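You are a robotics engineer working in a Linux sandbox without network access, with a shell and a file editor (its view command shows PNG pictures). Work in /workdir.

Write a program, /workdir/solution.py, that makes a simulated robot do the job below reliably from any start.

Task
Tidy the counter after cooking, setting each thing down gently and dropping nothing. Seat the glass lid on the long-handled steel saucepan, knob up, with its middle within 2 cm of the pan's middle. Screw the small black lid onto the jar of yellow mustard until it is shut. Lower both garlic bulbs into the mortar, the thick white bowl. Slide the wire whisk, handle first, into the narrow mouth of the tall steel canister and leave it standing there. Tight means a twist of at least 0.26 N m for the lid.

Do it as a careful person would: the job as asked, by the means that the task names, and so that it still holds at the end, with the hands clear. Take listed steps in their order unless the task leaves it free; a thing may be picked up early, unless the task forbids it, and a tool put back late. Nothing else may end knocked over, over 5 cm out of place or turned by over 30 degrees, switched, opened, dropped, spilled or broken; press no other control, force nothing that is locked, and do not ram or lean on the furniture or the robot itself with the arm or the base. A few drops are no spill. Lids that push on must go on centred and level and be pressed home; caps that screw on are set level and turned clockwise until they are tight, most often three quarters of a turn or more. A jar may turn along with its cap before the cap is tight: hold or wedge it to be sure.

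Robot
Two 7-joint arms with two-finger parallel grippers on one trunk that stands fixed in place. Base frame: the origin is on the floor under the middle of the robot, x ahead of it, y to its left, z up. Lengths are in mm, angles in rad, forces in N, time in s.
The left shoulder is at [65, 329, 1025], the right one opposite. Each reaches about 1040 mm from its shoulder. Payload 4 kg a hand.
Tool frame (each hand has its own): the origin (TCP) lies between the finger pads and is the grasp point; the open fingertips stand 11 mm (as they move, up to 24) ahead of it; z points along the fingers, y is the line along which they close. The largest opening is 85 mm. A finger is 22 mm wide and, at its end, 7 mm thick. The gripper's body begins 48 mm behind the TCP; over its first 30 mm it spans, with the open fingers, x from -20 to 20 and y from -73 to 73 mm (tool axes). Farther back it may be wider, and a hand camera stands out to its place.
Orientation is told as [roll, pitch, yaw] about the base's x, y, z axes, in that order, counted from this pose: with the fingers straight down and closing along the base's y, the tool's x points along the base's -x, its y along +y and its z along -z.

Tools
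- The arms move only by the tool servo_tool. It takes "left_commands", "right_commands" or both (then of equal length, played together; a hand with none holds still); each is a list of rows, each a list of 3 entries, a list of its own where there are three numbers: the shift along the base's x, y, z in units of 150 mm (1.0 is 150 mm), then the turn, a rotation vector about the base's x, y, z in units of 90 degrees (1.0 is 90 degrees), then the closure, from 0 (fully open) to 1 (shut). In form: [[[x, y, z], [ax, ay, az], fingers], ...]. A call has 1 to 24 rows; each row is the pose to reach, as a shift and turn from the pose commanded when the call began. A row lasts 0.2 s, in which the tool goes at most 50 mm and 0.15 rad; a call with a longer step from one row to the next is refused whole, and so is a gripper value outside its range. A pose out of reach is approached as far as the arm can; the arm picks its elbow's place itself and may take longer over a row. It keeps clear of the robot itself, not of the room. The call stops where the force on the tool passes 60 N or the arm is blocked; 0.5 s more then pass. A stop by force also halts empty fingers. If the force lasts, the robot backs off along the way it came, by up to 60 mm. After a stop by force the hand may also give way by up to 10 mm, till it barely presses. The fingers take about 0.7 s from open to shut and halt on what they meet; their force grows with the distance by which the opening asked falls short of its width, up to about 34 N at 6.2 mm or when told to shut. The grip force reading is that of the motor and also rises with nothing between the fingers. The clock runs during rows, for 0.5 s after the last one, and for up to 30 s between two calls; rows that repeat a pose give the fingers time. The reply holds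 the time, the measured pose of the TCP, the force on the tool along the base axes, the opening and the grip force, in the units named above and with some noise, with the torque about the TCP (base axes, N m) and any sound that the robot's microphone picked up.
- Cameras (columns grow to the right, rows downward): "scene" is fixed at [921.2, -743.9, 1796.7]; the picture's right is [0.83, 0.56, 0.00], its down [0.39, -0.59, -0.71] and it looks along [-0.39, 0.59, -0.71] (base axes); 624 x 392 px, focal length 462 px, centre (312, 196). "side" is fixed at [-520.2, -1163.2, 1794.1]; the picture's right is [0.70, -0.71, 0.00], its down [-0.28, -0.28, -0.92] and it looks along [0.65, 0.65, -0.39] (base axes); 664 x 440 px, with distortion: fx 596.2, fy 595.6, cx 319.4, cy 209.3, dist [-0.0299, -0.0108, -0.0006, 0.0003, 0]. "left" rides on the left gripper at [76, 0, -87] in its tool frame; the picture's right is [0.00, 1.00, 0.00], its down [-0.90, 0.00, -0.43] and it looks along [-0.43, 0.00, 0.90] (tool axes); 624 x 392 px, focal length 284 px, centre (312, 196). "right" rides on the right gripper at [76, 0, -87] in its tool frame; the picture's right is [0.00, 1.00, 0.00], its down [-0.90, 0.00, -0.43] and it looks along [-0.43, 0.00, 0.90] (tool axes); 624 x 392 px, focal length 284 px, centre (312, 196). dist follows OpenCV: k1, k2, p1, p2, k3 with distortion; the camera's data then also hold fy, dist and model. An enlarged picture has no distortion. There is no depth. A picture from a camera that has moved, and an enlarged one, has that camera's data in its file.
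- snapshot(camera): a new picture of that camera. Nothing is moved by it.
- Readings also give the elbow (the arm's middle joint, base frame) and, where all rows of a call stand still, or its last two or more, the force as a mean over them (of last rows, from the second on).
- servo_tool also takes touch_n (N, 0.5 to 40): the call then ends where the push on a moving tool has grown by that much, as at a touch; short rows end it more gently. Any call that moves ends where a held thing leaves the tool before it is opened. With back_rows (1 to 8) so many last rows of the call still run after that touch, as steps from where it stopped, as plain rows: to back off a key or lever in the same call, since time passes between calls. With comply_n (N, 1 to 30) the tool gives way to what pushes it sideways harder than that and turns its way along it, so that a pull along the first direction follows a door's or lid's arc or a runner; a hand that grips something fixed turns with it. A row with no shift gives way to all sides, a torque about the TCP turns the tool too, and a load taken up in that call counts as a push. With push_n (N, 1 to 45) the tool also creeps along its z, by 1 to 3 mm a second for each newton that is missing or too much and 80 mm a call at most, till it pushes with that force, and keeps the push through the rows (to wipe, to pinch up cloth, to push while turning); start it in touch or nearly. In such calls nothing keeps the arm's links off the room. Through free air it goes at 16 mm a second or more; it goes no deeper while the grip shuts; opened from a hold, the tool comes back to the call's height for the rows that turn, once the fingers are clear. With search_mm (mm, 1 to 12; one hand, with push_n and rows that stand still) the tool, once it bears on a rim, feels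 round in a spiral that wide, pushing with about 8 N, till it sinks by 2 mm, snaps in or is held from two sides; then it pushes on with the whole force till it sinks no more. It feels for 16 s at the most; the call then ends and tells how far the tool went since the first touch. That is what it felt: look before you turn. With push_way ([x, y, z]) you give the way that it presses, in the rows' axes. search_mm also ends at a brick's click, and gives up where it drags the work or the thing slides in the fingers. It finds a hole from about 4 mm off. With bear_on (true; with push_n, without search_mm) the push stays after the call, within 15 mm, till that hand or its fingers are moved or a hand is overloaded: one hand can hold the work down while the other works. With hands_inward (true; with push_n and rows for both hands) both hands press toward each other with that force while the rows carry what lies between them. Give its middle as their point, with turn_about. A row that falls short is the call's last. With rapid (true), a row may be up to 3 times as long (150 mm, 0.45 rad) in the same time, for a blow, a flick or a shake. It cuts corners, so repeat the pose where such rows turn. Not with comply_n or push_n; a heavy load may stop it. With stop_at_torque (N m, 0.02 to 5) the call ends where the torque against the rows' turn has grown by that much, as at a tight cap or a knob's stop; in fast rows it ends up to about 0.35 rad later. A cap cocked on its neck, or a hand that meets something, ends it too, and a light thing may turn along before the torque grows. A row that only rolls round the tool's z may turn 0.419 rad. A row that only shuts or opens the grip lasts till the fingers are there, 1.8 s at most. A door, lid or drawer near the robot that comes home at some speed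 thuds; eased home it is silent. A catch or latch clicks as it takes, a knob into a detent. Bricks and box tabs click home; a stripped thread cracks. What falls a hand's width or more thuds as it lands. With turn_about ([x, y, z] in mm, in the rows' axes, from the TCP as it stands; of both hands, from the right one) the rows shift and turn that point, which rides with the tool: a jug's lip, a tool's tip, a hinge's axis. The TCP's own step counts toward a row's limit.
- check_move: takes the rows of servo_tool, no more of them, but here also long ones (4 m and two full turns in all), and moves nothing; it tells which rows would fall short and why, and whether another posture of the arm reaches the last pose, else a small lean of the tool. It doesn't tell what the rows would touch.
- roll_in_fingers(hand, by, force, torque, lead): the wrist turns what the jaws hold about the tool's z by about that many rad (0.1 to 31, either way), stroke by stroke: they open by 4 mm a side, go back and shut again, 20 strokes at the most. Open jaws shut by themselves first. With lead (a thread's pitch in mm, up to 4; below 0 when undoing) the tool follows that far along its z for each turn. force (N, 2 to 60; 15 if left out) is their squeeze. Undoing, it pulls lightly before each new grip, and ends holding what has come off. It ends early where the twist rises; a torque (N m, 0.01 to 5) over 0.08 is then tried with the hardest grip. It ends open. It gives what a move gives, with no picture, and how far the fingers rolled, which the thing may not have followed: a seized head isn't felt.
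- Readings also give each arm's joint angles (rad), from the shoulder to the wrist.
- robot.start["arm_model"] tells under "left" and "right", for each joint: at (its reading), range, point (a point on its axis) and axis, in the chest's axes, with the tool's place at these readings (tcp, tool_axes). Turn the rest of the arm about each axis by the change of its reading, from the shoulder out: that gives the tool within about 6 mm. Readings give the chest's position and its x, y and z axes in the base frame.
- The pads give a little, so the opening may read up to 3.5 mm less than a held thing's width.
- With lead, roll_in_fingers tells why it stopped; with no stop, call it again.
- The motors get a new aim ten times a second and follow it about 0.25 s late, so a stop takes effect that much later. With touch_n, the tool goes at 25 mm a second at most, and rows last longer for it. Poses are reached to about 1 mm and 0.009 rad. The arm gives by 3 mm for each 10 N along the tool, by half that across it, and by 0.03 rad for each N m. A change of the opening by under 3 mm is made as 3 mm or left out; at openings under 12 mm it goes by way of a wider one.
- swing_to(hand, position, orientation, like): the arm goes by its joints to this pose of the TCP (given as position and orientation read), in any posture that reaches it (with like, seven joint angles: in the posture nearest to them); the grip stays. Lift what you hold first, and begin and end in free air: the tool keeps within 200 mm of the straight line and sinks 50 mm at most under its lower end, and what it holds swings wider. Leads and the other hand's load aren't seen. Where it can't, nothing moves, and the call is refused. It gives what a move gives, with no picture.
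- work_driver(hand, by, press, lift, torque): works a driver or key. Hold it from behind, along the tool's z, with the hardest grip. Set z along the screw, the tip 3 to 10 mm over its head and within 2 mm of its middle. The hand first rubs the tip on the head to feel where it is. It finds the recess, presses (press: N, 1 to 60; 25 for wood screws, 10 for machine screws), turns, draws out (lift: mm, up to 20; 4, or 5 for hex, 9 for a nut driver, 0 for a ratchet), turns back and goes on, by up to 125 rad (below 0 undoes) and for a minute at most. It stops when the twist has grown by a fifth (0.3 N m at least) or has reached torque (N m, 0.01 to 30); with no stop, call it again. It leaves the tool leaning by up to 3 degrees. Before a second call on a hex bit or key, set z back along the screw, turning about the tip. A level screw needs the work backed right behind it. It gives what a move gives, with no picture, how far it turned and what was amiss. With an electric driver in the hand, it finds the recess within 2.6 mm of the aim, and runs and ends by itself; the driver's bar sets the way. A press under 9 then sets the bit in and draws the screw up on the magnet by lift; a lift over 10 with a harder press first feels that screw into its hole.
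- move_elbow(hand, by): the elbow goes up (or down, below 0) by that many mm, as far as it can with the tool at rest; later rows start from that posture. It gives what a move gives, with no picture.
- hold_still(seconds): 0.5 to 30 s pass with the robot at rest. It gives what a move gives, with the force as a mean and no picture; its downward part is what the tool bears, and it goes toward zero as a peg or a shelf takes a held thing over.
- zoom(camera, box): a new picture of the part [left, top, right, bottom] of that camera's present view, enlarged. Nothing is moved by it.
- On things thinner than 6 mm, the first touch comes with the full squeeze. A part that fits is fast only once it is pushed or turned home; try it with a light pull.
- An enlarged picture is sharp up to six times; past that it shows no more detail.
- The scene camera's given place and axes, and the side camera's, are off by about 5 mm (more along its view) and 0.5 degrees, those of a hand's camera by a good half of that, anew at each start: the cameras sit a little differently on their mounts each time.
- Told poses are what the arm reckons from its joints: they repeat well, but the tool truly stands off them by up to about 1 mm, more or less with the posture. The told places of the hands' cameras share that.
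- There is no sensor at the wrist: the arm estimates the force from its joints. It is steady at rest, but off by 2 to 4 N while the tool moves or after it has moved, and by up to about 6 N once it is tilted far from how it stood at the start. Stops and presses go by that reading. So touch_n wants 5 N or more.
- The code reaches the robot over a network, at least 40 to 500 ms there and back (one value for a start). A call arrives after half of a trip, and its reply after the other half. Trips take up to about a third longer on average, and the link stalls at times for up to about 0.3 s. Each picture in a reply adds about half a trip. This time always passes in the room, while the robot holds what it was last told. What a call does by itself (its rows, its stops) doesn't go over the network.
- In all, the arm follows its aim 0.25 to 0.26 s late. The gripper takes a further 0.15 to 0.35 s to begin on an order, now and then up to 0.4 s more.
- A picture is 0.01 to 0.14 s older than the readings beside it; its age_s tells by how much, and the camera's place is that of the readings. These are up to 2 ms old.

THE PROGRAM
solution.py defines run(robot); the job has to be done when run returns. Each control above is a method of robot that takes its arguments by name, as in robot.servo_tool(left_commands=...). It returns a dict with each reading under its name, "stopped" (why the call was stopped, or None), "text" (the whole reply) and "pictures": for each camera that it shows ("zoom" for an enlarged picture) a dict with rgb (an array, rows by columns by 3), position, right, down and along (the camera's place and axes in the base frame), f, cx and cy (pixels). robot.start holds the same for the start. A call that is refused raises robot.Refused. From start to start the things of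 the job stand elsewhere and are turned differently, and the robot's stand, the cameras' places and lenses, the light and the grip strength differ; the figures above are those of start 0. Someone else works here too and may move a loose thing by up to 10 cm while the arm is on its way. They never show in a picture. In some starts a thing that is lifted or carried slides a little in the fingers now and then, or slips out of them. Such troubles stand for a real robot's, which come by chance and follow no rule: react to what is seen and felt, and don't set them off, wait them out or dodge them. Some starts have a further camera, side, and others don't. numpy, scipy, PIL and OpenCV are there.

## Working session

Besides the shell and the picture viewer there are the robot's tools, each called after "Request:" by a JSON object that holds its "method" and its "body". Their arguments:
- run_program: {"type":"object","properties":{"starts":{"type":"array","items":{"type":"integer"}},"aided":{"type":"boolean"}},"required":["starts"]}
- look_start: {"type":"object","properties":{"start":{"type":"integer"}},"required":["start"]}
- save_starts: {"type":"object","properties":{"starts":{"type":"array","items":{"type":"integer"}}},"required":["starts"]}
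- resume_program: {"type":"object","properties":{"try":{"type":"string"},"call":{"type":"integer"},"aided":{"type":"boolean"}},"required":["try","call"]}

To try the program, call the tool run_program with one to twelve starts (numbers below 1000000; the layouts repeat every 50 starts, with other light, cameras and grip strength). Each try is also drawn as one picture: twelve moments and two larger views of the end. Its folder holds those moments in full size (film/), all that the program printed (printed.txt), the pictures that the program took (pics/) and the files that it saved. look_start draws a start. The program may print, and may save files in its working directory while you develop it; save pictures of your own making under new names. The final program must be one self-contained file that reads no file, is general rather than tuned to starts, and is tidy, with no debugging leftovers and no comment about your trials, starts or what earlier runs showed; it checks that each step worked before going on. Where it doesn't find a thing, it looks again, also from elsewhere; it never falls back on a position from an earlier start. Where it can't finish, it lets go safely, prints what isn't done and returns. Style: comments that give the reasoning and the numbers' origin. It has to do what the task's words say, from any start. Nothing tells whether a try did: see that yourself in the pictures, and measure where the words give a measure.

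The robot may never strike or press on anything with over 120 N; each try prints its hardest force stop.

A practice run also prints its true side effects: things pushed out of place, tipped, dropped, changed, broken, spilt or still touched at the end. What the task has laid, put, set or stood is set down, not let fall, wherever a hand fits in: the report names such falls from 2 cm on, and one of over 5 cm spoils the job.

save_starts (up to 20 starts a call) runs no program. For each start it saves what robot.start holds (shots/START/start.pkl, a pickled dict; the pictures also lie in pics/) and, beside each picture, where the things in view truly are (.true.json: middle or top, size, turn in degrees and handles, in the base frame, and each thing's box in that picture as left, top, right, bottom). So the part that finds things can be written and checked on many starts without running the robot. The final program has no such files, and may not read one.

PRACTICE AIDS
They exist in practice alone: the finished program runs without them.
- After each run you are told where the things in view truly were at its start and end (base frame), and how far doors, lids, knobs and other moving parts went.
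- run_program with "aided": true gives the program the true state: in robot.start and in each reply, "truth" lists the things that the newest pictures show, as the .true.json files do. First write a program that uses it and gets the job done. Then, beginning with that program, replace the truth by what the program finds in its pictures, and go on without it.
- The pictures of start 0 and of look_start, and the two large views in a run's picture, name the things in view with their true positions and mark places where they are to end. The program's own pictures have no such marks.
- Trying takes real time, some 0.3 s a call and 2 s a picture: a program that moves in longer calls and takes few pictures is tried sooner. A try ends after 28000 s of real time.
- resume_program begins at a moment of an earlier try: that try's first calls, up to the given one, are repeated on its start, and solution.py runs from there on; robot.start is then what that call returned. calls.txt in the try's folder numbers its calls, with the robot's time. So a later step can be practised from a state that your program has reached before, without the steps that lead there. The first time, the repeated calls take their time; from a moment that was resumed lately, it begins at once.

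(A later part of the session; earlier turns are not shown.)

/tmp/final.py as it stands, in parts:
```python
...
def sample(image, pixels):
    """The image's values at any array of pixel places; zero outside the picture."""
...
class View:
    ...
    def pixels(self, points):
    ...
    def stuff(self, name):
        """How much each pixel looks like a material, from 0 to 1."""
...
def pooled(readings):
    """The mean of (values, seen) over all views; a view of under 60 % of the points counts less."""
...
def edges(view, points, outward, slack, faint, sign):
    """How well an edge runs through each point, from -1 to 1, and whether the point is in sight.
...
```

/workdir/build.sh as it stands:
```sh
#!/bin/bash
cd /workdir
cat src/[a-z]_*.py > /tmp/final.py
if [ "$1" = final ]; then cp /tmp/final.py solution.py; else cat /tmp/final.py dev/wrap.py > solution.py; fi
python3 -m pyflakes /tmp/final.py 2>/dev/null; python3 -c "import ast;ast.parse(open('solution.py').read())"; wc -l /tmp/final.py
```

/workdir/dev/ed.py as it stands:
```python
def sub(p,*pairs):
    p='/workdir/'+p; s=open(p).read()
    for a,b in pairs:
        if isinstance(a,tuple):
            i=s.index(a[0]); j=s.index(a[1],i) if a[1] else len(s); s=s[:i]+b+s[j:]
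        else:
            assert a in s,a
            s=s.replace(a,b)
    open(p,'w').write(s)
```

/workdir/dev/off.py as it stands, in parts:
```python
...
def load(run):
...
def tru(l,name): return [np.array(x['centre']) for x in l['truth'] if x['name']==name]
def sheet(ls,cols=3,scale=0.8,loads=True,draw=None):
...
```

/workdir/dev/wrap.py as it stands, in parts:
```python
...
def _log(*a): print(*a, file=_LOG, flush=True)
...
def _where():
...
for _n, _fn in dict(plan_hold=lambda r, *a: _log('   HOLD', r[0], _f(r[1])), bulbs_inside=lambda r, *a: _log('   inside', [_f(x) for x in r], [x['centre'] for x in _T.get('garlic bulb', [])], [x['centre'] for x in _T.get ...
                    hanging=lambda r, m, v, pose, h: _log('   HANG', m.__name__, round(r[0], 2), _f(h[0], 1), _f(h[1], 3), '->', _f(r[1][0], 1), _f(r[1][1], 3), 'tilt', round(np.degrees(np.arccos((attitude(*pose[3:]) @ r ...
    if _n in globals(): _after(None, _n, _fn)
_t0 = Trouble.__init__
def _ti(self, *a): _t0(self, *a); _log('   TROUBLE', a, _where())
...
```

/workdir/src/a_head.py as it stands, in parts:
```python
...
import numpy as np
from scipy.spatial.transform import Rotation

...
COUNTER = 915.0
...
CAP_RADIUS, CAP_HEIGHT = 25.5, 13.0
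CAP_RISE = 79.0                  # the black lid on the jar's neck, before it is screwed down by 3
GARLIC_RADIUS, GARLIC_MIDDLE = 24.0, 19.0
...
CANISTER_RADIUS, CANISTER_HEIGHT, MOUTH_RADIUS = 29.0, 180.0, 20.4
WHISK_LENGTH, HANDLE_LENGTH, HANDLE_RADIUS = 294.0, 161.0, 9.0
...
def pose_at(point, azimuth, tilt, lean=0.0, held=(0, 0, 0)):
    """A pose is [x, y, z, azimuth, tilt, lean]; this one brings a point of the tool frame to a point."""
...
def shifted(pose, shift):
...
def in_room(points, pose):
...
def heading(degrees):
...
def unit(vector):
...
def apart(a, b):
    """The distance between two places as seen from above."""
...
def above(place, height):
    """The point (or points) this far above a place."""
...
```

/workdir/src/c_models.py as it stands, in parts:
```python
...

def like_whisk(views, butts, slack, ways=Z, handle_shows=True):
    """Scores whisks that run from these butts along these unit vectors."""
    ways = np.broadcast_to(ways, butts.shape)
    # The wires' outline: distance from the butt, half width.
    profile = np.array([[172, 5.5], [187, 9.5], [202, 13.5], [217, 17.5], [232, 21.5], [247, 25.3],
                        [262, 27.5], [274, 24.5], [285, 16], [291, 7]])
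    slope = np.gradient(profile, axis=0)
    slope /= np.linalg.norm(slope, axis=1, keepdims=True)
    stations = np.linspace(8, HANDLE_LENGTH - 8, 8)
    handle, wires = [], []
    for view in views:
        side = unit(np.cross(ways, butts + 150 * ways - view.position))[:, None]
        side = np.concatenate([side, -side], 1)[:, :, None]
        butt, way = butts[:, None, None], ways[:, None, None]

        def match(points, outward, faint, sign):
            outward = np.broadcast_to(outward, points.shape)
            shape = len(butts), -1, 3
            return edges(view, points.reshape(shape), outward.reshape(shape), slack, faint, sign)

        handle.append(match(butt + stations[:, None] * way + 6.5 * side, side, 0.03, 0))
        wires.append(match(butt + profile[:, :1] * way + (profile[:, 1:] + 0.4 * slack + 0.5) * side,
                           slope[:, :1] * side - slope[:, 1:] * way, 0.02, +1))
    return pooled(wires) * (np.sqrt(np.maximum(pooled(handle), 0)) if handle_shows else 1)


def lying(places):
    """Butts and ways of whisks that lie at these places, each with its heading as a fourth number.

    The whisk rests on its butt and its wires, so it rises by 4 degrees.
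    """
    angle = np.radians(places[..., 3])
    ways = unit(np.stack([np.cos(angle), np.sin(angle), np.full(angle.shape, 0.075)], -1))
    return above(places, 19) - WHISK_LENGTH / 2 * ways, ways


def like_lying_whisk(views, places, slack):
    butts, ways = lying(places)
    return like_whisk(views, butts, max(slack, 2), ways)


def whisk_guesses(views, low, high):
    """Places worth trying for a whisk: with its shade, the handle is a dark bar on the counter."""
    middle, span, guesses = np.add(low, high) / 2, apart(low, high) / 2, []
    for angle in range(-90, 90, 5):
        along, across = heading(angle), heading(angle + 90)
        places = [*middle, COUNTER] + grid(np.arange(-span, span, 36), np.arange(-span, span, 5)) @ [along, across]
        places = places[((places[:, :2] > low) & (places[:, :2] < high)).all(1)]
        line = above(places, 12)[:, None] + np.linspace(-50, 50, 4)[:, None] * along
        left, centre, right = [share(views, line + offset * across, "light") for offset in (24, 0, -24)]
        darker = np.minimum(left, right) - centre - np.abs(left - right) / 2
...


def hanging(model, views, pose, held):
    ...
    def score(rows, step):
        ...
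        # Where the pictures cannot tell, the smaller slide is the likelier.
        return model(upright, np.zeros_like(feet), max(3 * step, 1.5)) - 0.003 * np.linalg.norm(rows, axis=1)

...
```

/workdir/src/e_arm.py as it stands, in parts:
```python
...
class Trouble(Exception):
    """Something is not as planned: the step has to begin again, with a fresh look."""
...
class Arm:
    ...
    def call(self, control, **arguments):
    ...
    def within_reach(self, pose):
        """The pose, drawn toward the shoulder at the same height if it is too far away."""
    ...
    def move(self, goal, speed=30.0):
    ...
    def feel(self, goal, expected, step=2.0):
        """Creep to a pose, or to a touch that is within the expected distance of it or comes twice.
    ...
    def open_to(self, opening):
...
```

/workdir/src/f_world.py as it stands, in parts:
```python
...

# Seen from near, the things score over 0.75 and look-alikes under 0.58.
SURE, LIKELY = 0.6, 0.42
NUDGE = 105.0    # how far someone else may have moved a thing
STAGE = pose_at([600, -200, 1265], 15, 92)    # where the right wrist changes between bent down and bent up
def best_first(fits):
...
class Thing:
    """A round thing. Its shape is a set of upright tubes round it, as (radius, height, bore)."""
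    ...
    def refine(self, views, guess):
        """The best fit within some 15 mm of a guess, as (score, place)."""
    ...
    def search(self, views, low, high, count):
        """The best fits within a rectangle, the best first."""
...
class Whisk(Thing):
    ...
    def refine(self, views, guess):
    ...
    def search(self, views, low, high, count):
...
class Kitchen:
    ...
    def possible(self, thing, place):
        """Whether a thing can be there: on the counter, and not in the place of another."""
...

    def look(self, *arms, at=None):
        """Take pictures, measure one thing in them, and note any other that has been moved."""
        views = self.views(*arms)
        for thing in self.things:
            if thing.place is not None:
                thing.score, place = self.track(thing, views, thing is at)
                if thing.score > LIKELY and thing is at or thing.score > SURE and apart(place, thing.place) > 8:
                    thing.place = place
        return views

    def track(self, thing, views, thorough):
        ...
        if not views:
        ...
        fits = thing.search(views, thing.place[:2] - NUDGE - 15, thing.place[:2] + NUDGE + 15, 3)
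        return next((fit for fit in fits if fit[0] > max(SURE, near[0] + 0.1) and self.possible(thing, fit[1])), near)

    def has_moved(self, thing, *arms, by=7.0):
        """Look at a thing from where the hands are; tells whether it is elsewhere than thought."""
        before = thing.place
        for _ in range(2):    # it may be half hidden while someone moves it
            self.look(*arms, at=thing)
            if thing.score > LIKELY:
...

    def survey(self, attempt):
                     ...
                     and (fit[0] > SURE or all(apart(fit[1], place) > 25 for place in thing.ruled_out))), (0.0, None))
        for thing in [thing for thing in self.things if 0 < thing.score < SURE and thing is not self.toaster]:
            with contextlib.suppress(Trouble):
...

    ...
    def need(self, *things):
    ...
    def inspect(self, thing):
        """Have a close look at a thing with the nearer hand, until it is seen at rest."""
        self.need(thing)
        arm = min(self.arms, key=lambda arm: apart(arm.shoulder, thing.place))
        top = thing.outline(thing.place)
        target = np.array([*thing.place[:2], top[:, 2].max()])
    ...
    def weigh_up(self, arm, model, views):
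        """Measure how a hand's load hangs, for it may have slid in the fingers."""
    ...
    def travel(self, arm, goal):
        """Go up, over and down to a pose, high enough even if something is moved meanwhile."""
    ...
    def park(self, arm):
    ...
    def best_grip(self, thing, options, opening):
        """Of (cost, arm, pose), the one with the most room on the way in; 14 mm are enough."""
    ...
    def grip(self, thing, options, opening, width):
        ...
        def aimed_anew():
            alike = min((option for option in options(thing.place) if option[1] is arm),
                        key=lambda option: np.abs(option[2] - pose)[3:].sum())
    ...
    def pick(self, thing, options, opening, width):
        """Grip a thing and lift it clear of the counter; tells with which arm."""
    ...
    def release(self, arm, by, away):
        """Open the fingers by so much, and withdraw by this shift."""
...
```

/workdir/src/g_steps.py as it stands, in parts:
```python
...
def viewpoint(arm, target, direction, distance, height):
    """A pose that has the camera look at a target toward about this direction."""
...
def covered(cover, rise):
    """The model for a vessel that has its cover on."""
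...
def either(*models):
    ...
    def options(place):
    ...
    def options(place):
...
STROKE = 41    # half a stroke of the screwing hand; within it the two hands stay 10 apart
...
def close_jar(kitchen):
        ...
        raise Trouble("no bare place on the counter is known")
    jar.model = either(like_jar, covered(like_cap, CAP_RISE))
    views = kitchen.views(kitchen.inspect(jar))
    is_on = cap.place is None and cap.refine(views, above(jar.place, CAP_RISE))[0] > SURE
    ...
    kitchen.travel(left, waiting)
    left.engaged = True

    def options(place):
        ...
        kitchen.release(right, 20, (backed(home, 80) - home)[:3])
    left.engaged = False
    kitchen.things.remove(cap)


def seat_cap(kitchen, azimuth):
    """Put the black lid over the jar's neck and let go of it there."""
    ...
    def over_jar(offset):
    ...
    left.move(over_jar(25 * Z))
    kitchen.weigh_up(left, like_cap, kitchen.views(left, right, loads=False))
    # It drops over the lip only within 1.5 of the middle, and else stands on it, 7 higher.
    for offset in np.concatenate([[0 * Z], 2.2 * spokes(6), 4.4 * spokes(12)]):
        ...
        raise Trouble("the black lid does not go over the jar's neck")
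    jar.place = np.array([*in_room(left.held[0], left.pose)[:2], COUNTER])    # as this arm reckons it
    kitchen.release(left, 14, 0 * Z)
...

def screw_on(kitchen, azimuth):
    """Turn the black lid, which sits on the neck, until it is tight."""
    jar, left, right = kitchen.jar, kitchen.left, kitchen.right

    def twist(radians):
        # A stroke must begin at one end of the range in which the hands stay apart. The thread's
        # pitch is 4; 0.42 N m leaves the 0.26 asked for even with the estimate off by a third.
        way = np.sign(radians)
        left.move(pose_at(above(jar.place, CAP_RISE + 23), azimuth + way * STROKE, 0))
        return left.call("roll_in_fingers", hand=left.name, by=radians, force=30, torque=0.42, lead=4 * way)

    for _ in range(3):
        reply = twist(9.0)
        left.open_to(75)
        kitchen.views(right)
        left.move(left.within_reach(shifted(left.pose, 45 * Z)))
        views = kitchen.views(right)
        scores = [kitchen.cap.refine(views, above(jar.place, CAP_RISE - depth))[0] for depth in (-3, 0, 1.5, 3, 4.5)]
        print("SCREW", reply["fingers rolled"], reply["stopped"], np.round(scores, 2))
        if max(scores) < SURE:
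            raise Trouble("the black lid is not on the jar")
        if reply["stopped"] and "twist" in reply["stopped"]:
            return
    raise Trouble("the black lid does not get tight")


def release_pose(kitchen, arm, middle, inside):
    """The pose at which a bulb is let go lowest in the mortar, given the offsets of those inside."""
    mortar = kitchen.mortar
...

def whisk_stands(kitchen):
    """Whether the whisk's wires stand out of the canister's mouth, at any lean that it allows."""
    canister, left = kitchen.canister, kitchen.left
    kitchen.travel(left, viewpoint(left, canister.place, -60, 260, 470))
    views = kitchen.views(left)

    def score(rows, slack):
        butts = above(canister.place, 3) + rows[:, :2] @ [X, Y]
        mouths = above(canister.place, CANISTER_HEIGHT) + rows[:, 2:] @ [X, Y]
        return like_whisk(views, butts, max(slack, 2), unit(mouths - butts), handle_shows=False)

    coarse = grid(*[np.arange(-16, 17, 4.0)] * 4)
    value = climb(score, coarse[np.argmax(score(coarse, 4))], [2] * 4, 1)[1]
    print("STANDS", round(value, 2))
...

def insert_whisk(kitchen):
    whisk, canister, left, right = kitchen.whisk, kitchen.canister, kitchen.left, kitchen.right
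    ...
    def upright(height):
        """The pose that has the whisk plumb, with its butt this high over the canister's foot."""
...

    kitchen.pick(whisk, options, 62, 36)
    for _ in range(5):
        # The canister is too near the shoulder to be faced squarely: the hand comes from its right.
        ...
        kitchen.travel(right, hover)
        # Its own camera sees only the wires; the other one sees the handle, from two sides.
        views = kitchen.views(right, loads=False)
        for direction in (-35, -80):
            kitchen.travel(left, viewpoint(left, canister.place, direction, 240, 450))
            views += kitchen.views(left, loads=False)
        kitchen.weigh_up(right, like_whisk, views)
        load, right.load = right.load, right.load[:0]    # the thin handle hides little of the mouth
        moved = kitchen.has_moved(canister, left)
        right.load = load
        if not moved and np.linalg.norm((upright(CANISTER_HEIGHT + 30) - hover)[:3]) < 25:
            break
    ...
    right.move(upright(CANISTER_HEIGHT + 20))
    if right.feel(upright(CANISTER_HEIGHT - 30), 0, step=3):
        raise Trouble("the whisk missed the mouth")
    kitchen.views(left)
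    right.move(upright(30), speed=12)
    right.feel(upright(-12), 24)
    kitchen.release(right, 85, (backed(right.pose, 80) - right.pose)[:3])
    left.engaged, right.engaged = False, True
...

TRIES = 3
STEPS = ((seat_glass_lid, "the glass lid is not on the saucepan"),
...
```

```bash
cd /workdir && cp -r src old/src_017 && cat > /tmp/e.py <<'E'
exec(open('dev/ed.py').read())
sub('src/a_head.py',("from scipy.spatial","from scipy.signal import find_peaks\nfrom scipy.spatial"))
sub('src/c_models.py',
(('def like_whisk(views','def lying(places)'),'''def like_handle(views, places, slack):
    # The upright whisk's handle: two parallel edges, most often with the darker side between them.
    line, scores = above(places[:, None], np.linspace(4, HANDLE_LENGTH - 11, 20)[:, None]), []
    for view in views:
        side = np.broadcast_to(unit(np.cross(Z, places - view.position))[:, None], line.shape)
        for sign in (0, +1):
            (one, seen), (other, _) = [edges(view, line + 7.5 * out, out, slack, 0.03, sign) for out in (side, -side)]
            scores.append(pooled([(np.maximum(np.minimum(one, other), sign - 1), seen)]))
    return np.mean(scores, 0)


'''),
(('def like_lying_whisk','def whisk_guesses'),'''def like_whisk(views, places, slack):
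    # The wires' outline: distance from the butt, half width.
    profile = np.array([[172, 5.5], [187, 9.5], [202, 13.5], [217, 17.5], [232, 21.5], [247, 25.3],
                        [262, 27.5], [274, 24.5], [285, 16], [291, 7]])
    slope, stations = unit(np.gradient(profile, axis=0)), np.linspace(8, HANDLE_LENGTH - 8, 8)[:, None]
    butt, way = (part[:, None, None] for part in lying(places))
    slack, handle, wires = max(slack, 2), [], []

    def match(view, points, outward, faint, sign):
        outward, shape = np.broadcast_to(outward, points.shape), (len(places), -1, 3)
        return edges(view, points.reshape(shape), outward.reshape(shape), slack, faint, sign)

    for view in views:
        side = unit(np.cross(way, butt + 150 * way - view.position))
        side = np.concatenate([side, -side], 1)
        handle.append(match(view, butt + stations * way + 6.5 * side, side, 0.03, 0))
        wires.append(match(view, butt + profile[:, :1] * way + (profile[:, 1:] + 0.4 * slack + 0.5) * side,
                           slope[:, :1] * side - slope[:, 1:] * way, 0.02, +1))
    return pooled(wires) * np.sqrt(np.maximum(pooled(handle), 0))


'''),
("- 0.003 * np.linalg.norm(rows, axis=1)","- 0.005 * np.linalg.norm(rows, axis=1)"))
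sub('src/f_world.py',
("like_lying_whisk","like_whisk"),
("""# Seen from near, the things score over 0.75 and look-alikes under 0.58.
SURE, LIKELY = 0.6, 0.42
""","""# Seen from near, the things score about 0.8, and look-alikes seldom 0.6.
CERTAIN, SURE, LIKELY = 0.72, 0.6, 0.42
"""),
("or thing.score > SURE and apart","or thing.score > CERTAIN and apart"),
("""        return next((fit for fit in fits if fit[0] > max(SURE, near[0] + 0.1) and self.possible(thing, fit[1])), near)
""","""        return next(((score, place) for score, place in fits if score > max(SURE, near[0] + 0.1)
                     and apart(place, thing.place) < NUDGE + 20 and self.possible(thing, place)), near)
"""),
(("""        for thing in self.things:
            if thing.place is not None:
                thing.score, place = thing.refine(views""","""        for thing in [thing for thing in self.things if 0 <"""),
"""        last_places = [thing.place for thing in self.things]
        for thing in self.things:
            thing.place = None
        for thing, last_place in zip(self.things, last_places):
            # Past 440 from the edge stand the crock and the kitchen roll; no hand goes there.
            fits = thing.search(views, (self.edge - 15, -650), (self.edge + 440, 520), 6)
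            if last_place is not None:    # where it was seen before, less proof will do
                score, place = thing.refine(views, last_place)
                fits = best_first(fits + [(score + 0.12, place)])
            thing.score, thing.place = next(
                (fit for fit in fits if fit[0] > 0.3 and self.possible(thing, fit[1])
                 and (fit[0] > SURE or all(apart(fit[1], place) > 25 for place in thing.ruled_out))), (0.0, None))
"""),
(("""            alike = min((option""","""        self.need(thing)
        for _ in range(6):
            arm, pose"""),
"""            changes = [(np.abs(other - pose)[3:].sum(), by, other) for _, by, other in options(thing.place)]
            return self.best_grip(thing, [change for change in changes if change[1] is arm and change[0] < 18], opening)[1]

"""))
sub('src/g_steps.py',
("""    jar.model = either(like_jar, covered(like_cap, CAP_RISE))
    views =""","""    views ="""),
("""    left.engaged = False
    kitchen.things.remove(cap)
""","""    kitchen.things.remove(cap)
    jar.model, left.engaged = covered(like_cap, CAP_RISE - THREAD), False
    kitchen.park(right)
"""),
("kitchen.weigh_up(left, like_cap, kitchen.views(left, right, loads=False))","kitchen.weigh_up(left, like_cap, kitchen.views(right, loads=False))"),
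(("    # It drops over the lip only","    jar.place = np.array([*in_room(left.held"),
"""    # It drops over the lip only within 1.2 of the middle, and else stands on it, 7 higher. The
    # spiral of a sunflower's seeds tries the nearest places first and leaves no wider hole.
    jar.model, rests = either(like_jar, covered(like_cap, CAP_RISE)), []
    for seed in range(30):
        offset = np.sqrt(seed) * heading(137.5 * seed)
        left.move(over_jar(offset + 13 * Z))
        rests.append(left.feel(over_jar(offset - 8 * Z), 16) - 8)
        if rests[-1] < max(3.5, np.median(rests) - 4.5):
            break
        left.move(over_jar(offset + 13 * Z))
    else:
        raise Trouble("the black lid does not go over the jar's neck")
"""),
(("def screw_on","def release_pose"),'''def screw_on(kitchen, azimuth):
    """Turn the black lid, which sits on the neck, until it is shut and tight."""
    jar, left, right = kitchen.jar, kitchen.left, kitchen.right

    def twist(radians, torque):
        """Tells whether the twist rose to the torque (N m)."""
        way = float(np.sign(radians))
        # A stroke must begin at one end of the range in which the hands stay apart.
        left.move(pose_at(above(jar.place, CAP_RISE + 23), azimuth + way * STROKE, 0))
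        reply = left.call("roll_in_fingers", hand=left.name, by=radians, force=30, torque=torque, lead=PITCH * way)
        left.open_to(75)
        return "twist" in (reply["stopped"] or "")

    for _ in range(4):
        tight = twist(9.0, 0.42)    # that leaves the 0.26 N m asked for even if the estimate is a third off
        left.move(left.within_reach(shifted(left.pose, 45 * Z)))
        views = kitchen.views(right)
        high, low = (kitchen.cap.refine(views, above(jar.place, CAP_RISE - depth))[0] for depth in (0, THREAD))
        if max(high, low) < LIKELY:
            raise Trouble("the black lid is not on the jar")
        if tight and low > high:
            return
        if tight:    # before it is down: it is cocked on the thread, and has to come back first
            twist(-5.0, 0.8)
    raise Trouble("the black lid does not get tight")


'''),
(("def whisk_stands","def insert_whisk"),'''def whisk_stands(kitchen):
    """Whether the whisk's wires stand out of the canister's mouth."""
    canister, left = kitchen.canister, kitchen.left
    kitchen.travel(left, viewpoint(left, canister.place, -60, 240, 450))
    view, = kitchen.views(left)
    # Level lines across the wires meet five to nine thin dark strokes; the background has two at most.
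    across = np.arange(-45, 45, 0.5)[:, None] * unit(np.cross(Z, canister.place - view.position))
    lines = above(canister.place, np.arange(205.0, 246, 5)[:, None, None]) + across
    light = sample(view.stuff("light"), view.pixels(lines))[..., 0]
    return np.median([len(find_peaks(-line, prominence=0.05, width=(0, 10))[0]) for line in light]) >= 3


'''),
("""        # Its own camera sees only the wires; the other one sees the handle, from two sides.
        views = kitchen.views(right, loads=False)
        for direction in (-35, -80):
""","""        views = []
        for direction in (-35, -80):    # its own camera sees only the wires, the other one the handle
"""),
("""        kitchen.weigh_up(right, like_whisk, views)
        load, right.load = right.load, right.load[:0]    # the thin handle hides little of the mouth
        moved = kitchen.has_moved(canister, left)
        right.load = load
        if not moved and""","""        kitchen.weigh_up(right, like_handle, views)
        if not canister_has_moved() and"""),
("""    kitchen.pick(whisk, options, 62, 36)
""","""    def canister_has_moved():
        load, right.load = right.load, right.load[:0]    # the thin handle hides little of the mouth
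        try:
            return kitchen.has_moved(canister, left)
        finally:
            right.load = load

    kitchen.pick(whisk, options, 62, 36)
"""),
("""    if right.feel(upright(CANISTER_HEIGHT - 30), 0, step=3):
        raise Trouble("the whisk missed the mouth")
    kitchen.views(left)
""","""    if right.feel(upright(CANISTER_HEIGHT - 30), 0, step=3) or canister_has_moved():
        right.move(upright(CANISTER_HEIGHT + 20) if canister.place is not None else hover, speed=12)
        raise Trouble("the whisk missed the mouth")
"""),
("TRIES = 3","TRIES = 5"))
sub('src/a_head.py',("CAP_RISE = 79.0                  # the black lid on the jar's neck, before it is screwed down by 3",
"CAP_RISE = 79.0                  # the black lid lies this far up on the jar's neck ...\nTHREAD, PITCH = 3.5, 4.0         # ... and goes down by this much, and so much a turn"))
sub('dev/wrap.py',("'like_whisk'","'like_handle'"))
E
python3 /tmp/e.py && cat > /tmp/a.py <<'E'
exec(open('dev/off.py').read())
D=load('017_start0')
for l in D:
    if l['n'] in (231,235):
        l['arms']['right']['load']=np.empty((0,3))
        V=[view(l)]; p=np.array([*tru(l,'steel canister')[0][:2],COUNTER]); t=Thing('c',like_canister,(29,180,0))
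        print(t.refine(V,p),p,t.search(V,p[:2]-120,p[:2]+120,3))
sheet([l for l in D if l['n'] in (231,235)],cols=2,scale=1.2)
E
python3 /tmp/a.py
```

```text
(0.8916676945393781, array([ 620.5 , -460.75,  915.  ])) [ 620. -462.  915.] [(0.8916676945393781, array([ 620.5 , -460.75,  915.  ])), (0.2590928389610267, array([ 712.  , -349.75,  915.  ])), (0.15190310577661179, array([ 628.75, -585.5 ,  915.  ]))]
(0.7665042351847369, array([ 621.75, -460.75,  915.  ])) [ 620. -462.  915.] [(0.7665042351847369, array([ 621.75, -460.75,  915.  ])), (0.2517391193160457, array([ 712.25, -350.  ,  915.  ])), (0.2152653041604844, array([ 626. , -581.5,  915. ]))]
```

View /tmp/m1.png

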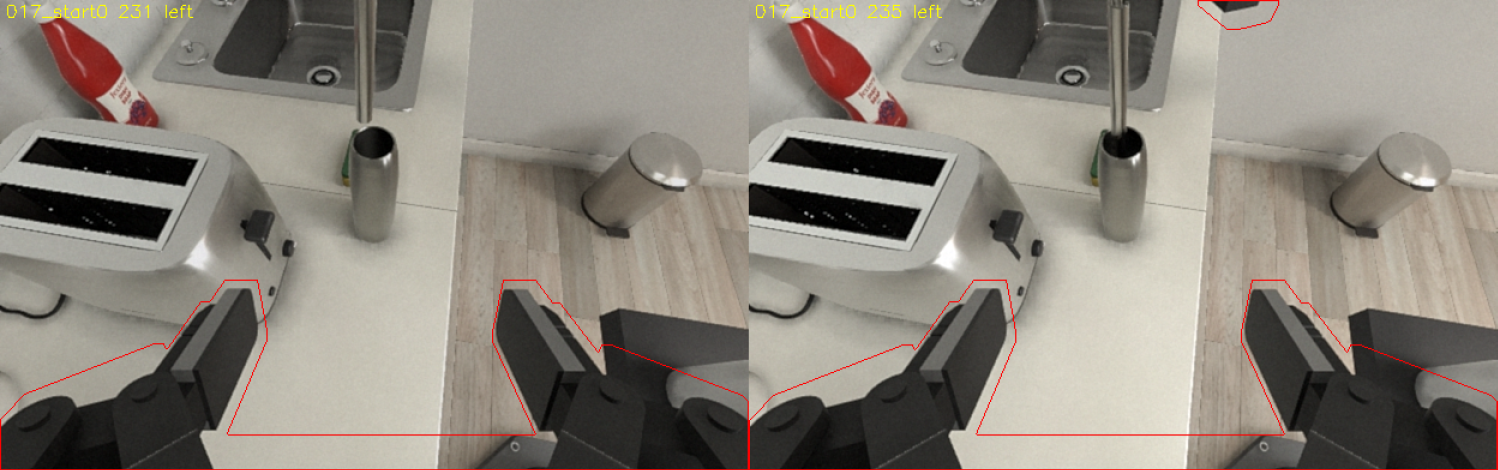

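```bash
cd /workdir && cat > /tmp/e.py <<'E'
exec(open('dev/ed.py').read())
sub('src/f_world.py',
("def look(self, *arms, at=None):","def look(self, arm, at, loads):"),
('''        views = self.views(*arms)
        for thing in self.things:
            if thing.place is not None:
                thing.score, place = self.track''','''        views = self.views(arm, loads=loads)
        for thing in self.things:
            if thing.place is not None:
                thing.score, place = self.track'''),
("""                    thing.place = place
        return views
""","""                    thing.place = place
"""),
('"""Take pictures, measure one thing in them, and','"""Take a picture, measure one thing in it, and'),
("def has_moved(self, thing, *arms, by=7.0):","def has_moved(self, thing, arm, by=7.0, loads=True):"),
("from where the hands are;","from where a hand is;"),
("self.look(*arms, at=thing)","self.look(arm, thing, loads)"))
sub('src/g_steps.py',
(("    def canister_has_moved","    kitchen.pick(whisk"),""),
("not canister_has_moved() and np.linalg.norm((upright(CANISTER_HEIGHT + 30) - hover)[:3]) < 25:",
"(not kitchen.has_moved(canister, left, loads=False)\n                and np.linalg.norm((upright(CANISTER_HEIGHT + 30) - hover)[:3]) < 25):"),
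(("""    left.engaged = True
    right.move(upright(CANISTER_HEIGHT + 20))""","    kitchen.release(right, 85"),
"""    left.engaged, hover = True, upright(CANISTER_HEIGHT + 20)
    right.move(hover)
    try:
        if right.feel(upright(CANISTER_HEIGHT - 30), 0, step=3) or kitchen.has_moved(canister, left, loads=False):
            raise Trouble("the whisk missed the mouth")
        right.move(upright(30), speed=12)
        if right.feel(upright(-12), 24) > 30:
            raise Trouble("the whisk sticks in the canister")
    except Trouble:
        right.move(hover, speed=12)    # straight up, or the canister would come along
        raise
"""))
sub('dev/wrap.py',("_t0 = Trouble","""_cr0 = Thing.refine
def _cr(self, views, guess):
    r = _cr0(self, views, guess)
    if 'screw_on' in _where() and self.name == 'black lid': _log('   CAP', round(guess[2] - COUNTER, 1), round(r[0], 2))
    return r
Thing.refine = _cr
_t0 = Trouble"""))
E
python3 /tmp/e.py && ./build.sh && python3 -c "import solution" && rm -f log.txt && python3 -m pyflakes solution.py 2>/dev/null | head
```

```text
1406 /tmp/final.py
```

Request:
{"method": "run_program", "body": {"starts": [1,2,3,4,5,6,7,9], "aided": true}}

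```text
start 1: the program ran to its end; ended at 368 s after 162 calls; force stops 0; side effects: none; picture: runs/018_start1/film.png
truly, at the start (base frame, mm): saucepan lid middle [640.0, 310.0, 944.0], turned -90.0 degrees; saucepan middle [820.0, 303.0, 964.0], turned 90.0 degrees; mustard jar middle [700.0, 140.0, 958.0], turned -90.0 degrees; garlic bulb middle [616.0, 22.0, 937.0], turned -66.0 degrees; mortar middle [920.0, 27.0, 960.0], turned 15.0 degrees; garlic bulb middle [732.0, -50.0, 937.0], turned -77.0 degrees; whisk middle [748.0, -123.0, 932.0], turned 101.0 degrees; steel canister middle [651.0, -390.0, 1005.0], turned -106.0 degrees; lid middle [600.0, 110.0, 921.0], turned -90.0 degrees; sponge middle [700.0, -520.0, 931.0]
truly, at the end (base frame, mm): saucepan lid middle [821.0, 220.0, 1031.0], turned -96.0 degrees; saucepan middle [820.0, 303.0, 964.0], turned 90.0 degrees; mustard jar middle [699.0, 142.0, 958.0], turned -86.0 degrees; garlic bulb middle [616.0, 22.0, 937.0], turned -66.0 degrees; mortar middle [920.0, 27.0, 960.0], turned 15.0 degrees; garlic bulb middle [732.0, -50.0, 937.0], turned -77.0 degrees; whisk middle [748.0, -123.0, 932.0], turned 101.0 degrees; steel canister middle [651.0, -390.0, 1005.0], turned -106.0 degrees; lid middle [699.0, 142.0, 998.0], turned 90.0 degrees; ladle middle [1038.0, 287.0, 1027.0], turned 82.0 degrees; cooking spoon middle [1038.0, 253.0, 1047.0], turned 144.0 degrees; wooden spoon middle [1060.0, 309.0, 1050.0], turned -151.0 degrees; top counter drawer middle [807.0, -221.0, 785.0], slid to 0.0 (shut 0.0, open 495.0); wooden spoon middle [1056.0, 235.0, 1063.0], turned 125.0 degrees
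truly, parts that move: toaster cancel button slides from 0 (shut) to 2 (open) mm: -0 at the start, -0 to -0 on the way, -0 at the end; toaster browning dial turns from 0 (shut) to 250 (open) degrees: 100 at the start, 100 to 100 on the way, 100 at the end; toaster lever slides from 0 (shut) to 76 (open) mm: -0 at the start, -0 to -0 on the way, -0 at the end; top counter drawer slides from 0 (shut) to 495 (open) mm: 0 at the start, 0 to 0 on the way, 0 at the end
Trying again: swing_to was refused: it found no way there; nothing moved.
Traceback (most recent call last):
  File "solution.py", line 1475, in run
    try: _run(robot)
         ~~~~^^^^^^^
  File "solution.py", line 1395, in run
    step(kitchen)
    ~~~~^^^^^^^^^
  File "solution.py", line 1186, in close_jar
    kitchen.things.remove(cap)
    ~~~~~~~~~~~~~~~~~~~~~^^^^^
ValueError: list.remove(x): x not in list

start 2: the program ran to its end; ended at 421 s after 206 calls; force stops 0; side effects: none; picture: runs/018_start2/film.png
truly, at the start (base frame, mm): saucepan lid middle [590.0, 260.0, 944.0], turned -90.0 degrees; saucepan middle [770.0, 253.0, 964.0], turned 90.0 degrees; mustard jar middle [626.0, 91.0, 958.0], turned -95.0 degrees; garlic bulb middle [595.0, -97.0, 937.0], turned 175.0 degrees; mortar middle [799.0, -46.0, 960.0], turned 68.0 degrees; garlic bulb middle [635.0, 4.0, 937.0], turned -81.0 degrees; whisk middle [698.0, -173.0, 932.0], turned 101.0 degrees; steel canister middle [524.0, -402.0, 1005.0], turned 81.0 degrees; lid middle [550.0, 60.0, 921.0], turned -90.0 degrees; toaster cancel button middle [725.0, -330.0, 953.0], slid to -0.0 (shut 0.0, open 2.0); toaster browning dial middle [722.0, -390.0, 953.0], turned to 100.0 degrees (shut 0.0, open 250.0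); sponge middle [650.0, -570.0, 931.0]
truly, at the end (base frame, mm): saucepan lid middle [770.0, 169.0, 1031.0], turned -95.0 degrees; saucepan middle [770.0, 253.0, 964.0], turned 90.0 degrees; mustard jar middle [626.0, 91.0, 958.0], turned -96.0 degrees; garlic bulb middle [784.0, -55.0, 967.0], turned 167.0 degrees; mortar middle [799.0, -46.0, 960.0], turned 68.0 degrees; garlic bulb middle [828.0, -37.0, 967.0], turned -90.0 degrees; whisk middle [525.0, -401.0, 1066.0], turned -150.0 degrees; steel canister middle [524.0, -402.0, 1005.0], turned 81.0 degrees; sponge middle [650.0, -570.0, 931.0]; toaster browning dial middle [722.0, -390.0, 953.0], turned to 100.0 degrees (shut 0.0, open 250.0)
truly, parts that move: toaster cancel button slides from 0 (shut) to 2 (open) mm: -0 at the start, -0 to -0 on the way, -0 at the end; toaster browning dial turns from 0 (shut) to 250 (open) degrees: 100 at the start, 100 to 100 on the way, 100 at the end; toaster lever slides from 0 (shut) to 76 (open) mm: -0 at the start, -0 to -0 on the way, -0 at the end; top counter drawer slides from 0 (shut) to 495 (open) mm: 0 at the start, 0 to 0 on the way, 0 at the end; second counter drawer slides from 0 (shut) to 495 (open) mm: 0 at the start, 0 to 0 on the way, 0 at the end
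All done.

start 3: the program ran to its end; ended at 623 s after 303 calls; force stops 0; side effects: none; picture: runs/018_start3/film.png
truly, at the start (base frame, mm): saucepan lid middle [590.0, 310.0, 944.0], turned -90.0 degrees; saucepan middle [770.0, 303.0, 964.0], turned 90.0 degrees; mustard jar middle [625.0, 113.0, 958.0], turned 169.0 degrees; garlic bulb middle [596.0, 26.0, 937.0], turned -25.0 degrees; mortar middle [854.0, 13.0, 960.0], turned -114.0 degrees; garlic bulb middle [675.0, 15.0, 937.0], turned 121.0 degrees; whisk middle [698.0, -123.0, 932.0], turned 101.0 degrees; steel canister middle [567.0, -384.0, 1005.0], turned 26.0 degrees; lid middle [550.0, 110.0, 921.0], turned -90.0 degrees; sponge middle [650.0, -520.0, 931.0]; toaster browning dial middle [722.0, -340.0, 953.0], turned to 100.0 degrees (shut 0.0, open 250.0)
truly, at the end (base frame, mm): saucepan lid middle [770.0, 221.0, 1031.0], turned -96.0 degrees; saucepan middle [770.0, 303.0, 964.0], turned 90.0 degrees; mustard jar middle [625.0, 113.0, 958.0], turned 169.0 degrees; garlic bulb middle [885.0, 21.0, 967.0], turned -36.0 degrees; mortar middle [854.0, 13.0, 960.0], turned -114.0 degrees; garlic bulb middle [839.0, 6.0, 971.0], turned 111.0 degrees; whisk middle [567.0, -383.0, 1066.0], turned -147.0 degrees; steel canister middle [567.0, -384.0, 1005.0], turned 26.0 degrees; sponge middle [650.0, -520.0, 931.0]; toaster browning dial middle [722.0, -340.0, 953.0], turned to 100.0 degrees (shut 0.0, open 250.0)
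truly, parts that move: toaster browning dial turns from 0 (shut) to 250 (open) degrees: 100 at the start, 100 to 100 on the way, 100 at the end; toaster cancel button slides from 0 (shut) to 2 (open) mm: -0 at the start, -0 to -0 on the way, -0 at the end; toaster lever slides from 0 (shut) to 76 (open) mm: -0 at the start, -0 to -0 on the way, -0 at the end; top counter drawer slides from 0 (shut) to 495 (open) mm: 0 at the start, 0 to 0 on the way, 0 at the end; second counter drawer slides from 0 (shut) to 495 (open) mm: 0 at the start, 0 to 0 on the way, 0 at the end
Trying again: the jar is not where it seemed to be.
All done.

start 4: the program ran to its end; ended at 551 s after 247 calls; force stops 0; side effects: none; picture: runs/018_start4/film.png
truly, at the start (base frame, mm): saucepan lid middle [590.0, 360.0, 944.0], turned -90.0 degrees; saucepan middle [770.0, 353.0, 964.0], turned 90.0 degrees; mustard jar middle [667.0, 58.0, 958.0], turned 100.0 degrees; garlic bulb middle [592.0, 7.0, 937.0], turned -173.0 degrees; mortar middle [846.0, 54.0, 960.0], turned 160.0 degrees; garlic bulb middle [524.0, 58.0, 937.0], turned 177.0 degrees; whisk middle [698.0, -73.0, 932.0], turned 101.0 degrees; steel canister middle [605.0, -299.0, 1005.0], turned -101.0 degrees; lid middle [550.0, 160.0, 921.0], turned -90.0 degrees; sponge middle [650.0, -470.0, 931.0]; toaster browning dial middle [722.0, -290.0, 953.0], turned to 100.0 degrees (shut 0.0, open 250.0); toaster cancel button middle [725.0, -230.0, 953.0], slid to -0.0 (shut 0.0, open 2.0)
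truly, at the end (base frame, mm): saucepan lid middle [770.0, 270.0, 1030.0], turned -99.0 degrees; saucepan middle [770.0, 353.0, 964.0], turned 90.0 degrees; mustard jar middle [667.0, 58.0, 958.0], turned 100.0 degrees; garlic bulb middle [874.0, 48.0, 967.0], turned 152.0 degrees; mortar middle [846.0, 54.0, 960.0], turned 160.0 degrees; garlic bulb middle [826.0, 53.0, 971.0], turned -150.0 degrees; whisk middle [614.0, -300.0, 1066.0], turned -141.0 degrees; steel canister middle [605.0, -299.0, 1005.0], turned -101.0 degrees; sponge middle [650.0, -470.0, 931.0]
truly, parts that move: toaster browning dial turns from 0 (shut) to 250 (open) degrees: 100 at the start, 100 to 100 on the way, 100 at the end; toaster cancel button slides from 0 (shut) to 2 (open) mm: -0 at the start, -0 to -0 on the way, -0 at the end; toaster lever slides from 0 (shut) to 76 (open) mm: -0 at the start, -0 to -0 on the way, -0 at the end; top counter drawer slides from 0 (shut) to 495 (open) mm: 0 at the start, 0 to 0 on the way, 0 at the end; second counter drawer slides from 0 (shut) to 495 (open) mm: 0 at the start, 0 to 0 on the way, 0 at the end
All done.

start 5: the program ran to its end; ended at 475 s after 225 calls; force stops 0; side effects: none; picture: runs/018_start5/film.png
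truly, at the start (base frame, mm): saucepan lid middle [540.0, 310.0, 944.0], turned -90.0 degrees; saucepan middle [720.0, 303.0, 964.0], turned 90.0 degrees; mustard jar middle [622.0, -51.0, 958.0], turned -94.0 degrees; garlic bulb middle [476.0, -55.0, 937.0], turned -144.0 degrees; mortar middle [786.0, 16.0, 960.0], turned 140.0 degrees; garlic bulb middle [586.0, 86.0, 937.0], turned 125.0 degrees; whisk middle [648.0, -123.0, 932.0], turned 101.0 degrees; steel canister middle [555.0, -216.0, 1005.0], turned 49.0 degrees; lid middle [500.0, 110.0, 921.0], turned -90.0 degrees; toaster browning dial middle [672.0, -340.0, 953.0], turned to 100.0 degrees (shut 0.0, open 250.0); sponge middle [600.0, -520.0, 931.0]; toaster cancel button middle [675.0, -280.0, 953.0], slid to -0.0 (shut 0.0, open 2.0); toaster lever middle [781.0, -310.0, 1041.0], slid to -0.0 (shut 0.0, open 76.0)
truly, at the end (base frame, mm): saucepan lid middle [720.0, 221.0, 1031.0], turned -97.0 degrees; saucepan middle [720.0, 303.0, 964.0], turned 90.0 degrees; mustard jar middle [622.0, -51.0, 958.0], turned -96.0 degrees; garlic bulb middle [809.0, 5.0, 967.0], turned -125.0 degrees; mortar middle [786.0, 16.0, 960.0], turned 140.0 degrees; garlic bulb middle [766.0, 30.0, 967.0], turned 135.0 degrees; whisk middle [563.0, -219.0, 1066.0], turned -128.0 degrees; steel canister middle [555.0, -216.0, 1005.0], turned 49.0 degrees; sponge middle [600.0, -520.0, 931.0]; toaster browning dial middle [672.0, -340.0, 953.0], turned to 100.0 degrees (shut 0.0, open 250.0); toaster cancel button middle [675.0, -280.0, 953.0], slid to -0.0 (shut 0.0, open 2.0); toaster lever middle [781.0, -310.0, 1041.0], slid to -0.0 (shut 0.0, open 76.0)
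truly, parts that move: toaster browning dial turns from 0 (shut) to 250 (open) degrees: 100 at the start, 100 to 100 on the way, 100 at the end; toaster cancel button slides from 0 (shut) to 2 (open) mm: -0 at the start, -0 to -0 on the way, -0 at the end; toaster lever slides from 0 (shut) to 76 (open) mm: -0 at the start, -0 to -0 on the way, -0 at the end; top counter drawer slides from 0 (shut) to 495 (open) mm: 0 at the start, 0 to 0 on the way, 0 at the end; second counter drawer slides from 0 (shut) to 495 (open) mm: 0 at the start, 0 to 0 on the way, 0 at the end
All done.

start 6: the program ran to its end; ended at 495 s after 239 calls; force stops 0; side effects: none; picture: runs/018_start6/film.png
truly, at the start (base frame, mm): saucepan lid middle [640.0, 260.0, 944.0], turned -90.0 degrees; saucepan middle [820.0, 253.0, 964.0], turned 90.0 degrees; mustard jar middle [592.0, -34.0, 958.0], turned 49.0 degrees; garlic bulb middle [724.0, -93.0, 937.0], turned 63.0 degrees; mortar middle [914.0, -42.0, 960.0], turned -93.0 degrees; garlic bulb middle [722.0, 20.0, 937.0], turned -4.0 degrees; whisk middle [748.0, -173.0, 932.0], turned 101.0 degrees; steel canister middle [666.0, -459.0, 1005.0], turned 147.0 degrees; lid middle [600.0, 60.0, 921.0], turned -90.0 degrees; toaster browning dial middle [772.0, -390.0, 953.0], turned to 100.0 degrees (shut 0.0, open 250.0); sponge middle [700.0, -570.0, 931.0]
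truly, at the end (base frame, mm): saucepan lid middle [819.0, 170.0, 1030.0], turned -93.0 degrees; saucepan middle [820.0, 253.0, 964.0], turned 90.0 degrees; mustard jar middle [592.0, -34.0, 958.0], turned 49.0 degrees; garlic bulb middle [941.0, -33.0, 967.0], turned 50.0 degrees; mortar middle [914.0, -42.0, 960.0], turned -93.0 degrees; garlic bulb middle [877.0, -46.0, 964.0], turned -147.0 degrees; whisk middle [668.0, -459.0, 1066.0], turned -173.0 degrees; steel canister middle [666.0, -459.0, 1005.0], turned 147.0 degrees
truly, parts that move: toaster browning dial turns from 0 (shut) to 250 (open) degrees: 100 at the start, 100 to 100 on the way, 100 at the end; toaster cancel button slides from 0 (shut) to 2 (open) mm: -0 at the start, -0 to -0 on the way, -0 at the end; toaster lever slides from 0 (shut) to 76 (open) mm: -0 at the start, -0 to -0 on the way, -0 at the end; top counter drawer slides from 0 (shut) to 495 (open) mm: 0 at the start, 0 to 0 on the way, 0 at the end; second counter drawer slides from 0 (shut) to 495 (open) mm: 0 at the start, 0 to 0 on the way, 0 at the end
Trying again: the left hand did not get there: stopped in row 6 (left hand): the held thing left the tool; the commanded pose is now the measured one.
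All done.

start 7: the program ran to its end; ended at 448 s after 214 calls; force stops 0; side effects: none; picture: runs/018_start7/film.png
truly, at the start (base frame, mm): saucepan lid middle [640.0, 360.0, 944.0], turned -90.0 degrees; saucepan middle [820.0, 353.0, 964.0], turned 90.0 degrees; mustard jar middle [700.0, 190.0, 958.0], turned -90.0 degrees; garlic bulb middle [612.0, -149.0, 937.0], turned 5.0 degrees; mortar middle [922.0, 58.0, 960.0], turned 170.0 degrees; garlic bulb middle [712.0, -8.0, 937.0], turned -32.0 degrees; whisk middle [748.0, -73.0, 932.0], turned 101.0 degrees; steel canister middle [657.0, -285.0, 1005.0], turned -112.0 degrees; lid middle [600.0, 160.0, 921.0], turned -90.0 degrees; sponge middle [700.0, -470.0, 931.0]; toaster browning dial middle [772.0, -290.0, 953.0], turned to 100.0 degrees (shut 0.0, open 250.0)
truly, at the end (base frame, mm): saucepan lid middle [822.0, 271.0, 1031.0], turned -94.0 degrees; saucepan middle [821.0, 354.0, 964.0], turned 90.0 degrees; mustard jar middle [700.0, 191.0, 958.0], turned -90.0 degrees; garlic bulb middle [954.0, 51.0, 967.0], turned 29.0 degrees; mortar middle [922.0, 58.0, 960.0], turned 170.0 degrees; garlic bulb middle [914.0, 73.0, 972.0], turned 23.0 degrees; whisk middle [662.0, -293.0, 1066.0], turned -152.0 degrees; steel canister middle [657.0, -285.0, 1005.0], turned -112.0 degrees; sponge middle [700.0, -470.0, 931.0]
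truly, parts that move: toaster browning dial turns from 0 (shut) to 250 (open) degrees: 100 at the start, 100 to 100 on the way, 100 at the end; toaster cancel button slides from 0 (shut) to 2 (open) mm: -0 at the start, -0 to -0 on the way, -0 at the end; toaster lever slides from 0 (shut) to 76 (open) mm: -0 at the start, -0 to -0 on the way, -0 at the end; top counter drawer slides from 0 (shut) to 495 (open) mm: 0 at the start, 0 to 0 on the way, 0 at the end; second counter drawer slides from 0 (shut) to 495 (open) mm: 0 at the start, 0 to 0 on the way, 0 at the end
All done.

start 9: the program ran to its end; ended at 456 s after 204 calls; force stops 0; side effects: none; picture: runs/018_start9/film.png
truly, at the start (base frame, mm): saucepan lid middle [540.0, 360.0, 944.0], turned -90.0 degrees; saucepan middle [720.0, 353.0, 964.0], turned 90.0 degrees; mustard jar middle [628.0, 2.0, 958.0], turned 152.0 degrees; garlic bulb middle [638.0, 94.0, 937.0], turned 162.0 degrees; mortar middle [816.0, 82.0, 960.0], turned -90.0 degrees; garlic bulb middle [628.0, -159.0, 937.0], turned -51.0 degrees; whisk middle [648.0, -73.0, 932.0], turned 101.0 degrees; steel canister middle [515.0, -320.0, 1005.0], turned -29.0 degrees; lid middle [500.0, 160.0, 921.0], turned -90.0 degrees; sponge middle [600.0, -470.0, 931.0]; toaster browning dial middle [672.0, -290.0, 953.0], turned to 100.0 degrees (shut 0.0, open 250.0); toaster cancel button middle [675.0, -230.0, 953.0], slid to -0.0 (shut 0.0, open 2.0); toaster lever middle [781.0, -260.0, 1041.0], slid to -0.0 (shut 0.0, open 76.0)
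truly, at the end (base frame, mm): saucepan lid middle [721.0, 269.0, 1031.0], turned -99.0 degrees; saucepan middle [720.0, 353.0, 964.0], turned 90.0 degrees; mustard jar middle [628.0, 3.0, 958.0], turned 152.0 degrees; garlic bulb middle [803.0, 88.0, 967.0], turned 167.0 degrees; mortar middle [816.0, 82.0, 960.0], turned -90.0 degrees; garlic bulb middle [849.0, 75.0, 967.0], turned -25.0 degrees; whisk middle [513.0, -320.0, 1066.0], turned -132.0 degrees; steel canister middle [515.0, -320.0, 1005.0], turned -29.0 degrees; sponge middle [600.0, -470.0, 931.0]; toaster browning dial middle [672.0, -290.0, 953.0], turned to 100.0 degrees (shut 0.0, open 250.0)
truly, parts that move: toaster browning dial turns from 0 (shut) to 250 (open) degrees: 100 at the start, 100 to 100 on the way, 100 at the end; toaster cancel button slides from 0 (shut) to 2 (open) mm: -0 at the start, -0 to -0 on the way, -0 at the end; toaster lever slides from 0 (shut) to 76 (open) mm: -0 at the start, -0 to -0 on the way, -0 at the end; top counter drawer slides from 0 (shut) to 495 (open) mm: 0 at the start, 0 to 0 on the way, 0 at the end; second counter drawer slides from 0 (shut) to 495 (open) mm: 0 at the start, 0 to 0 on the way, 0 at the end
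All done.
```

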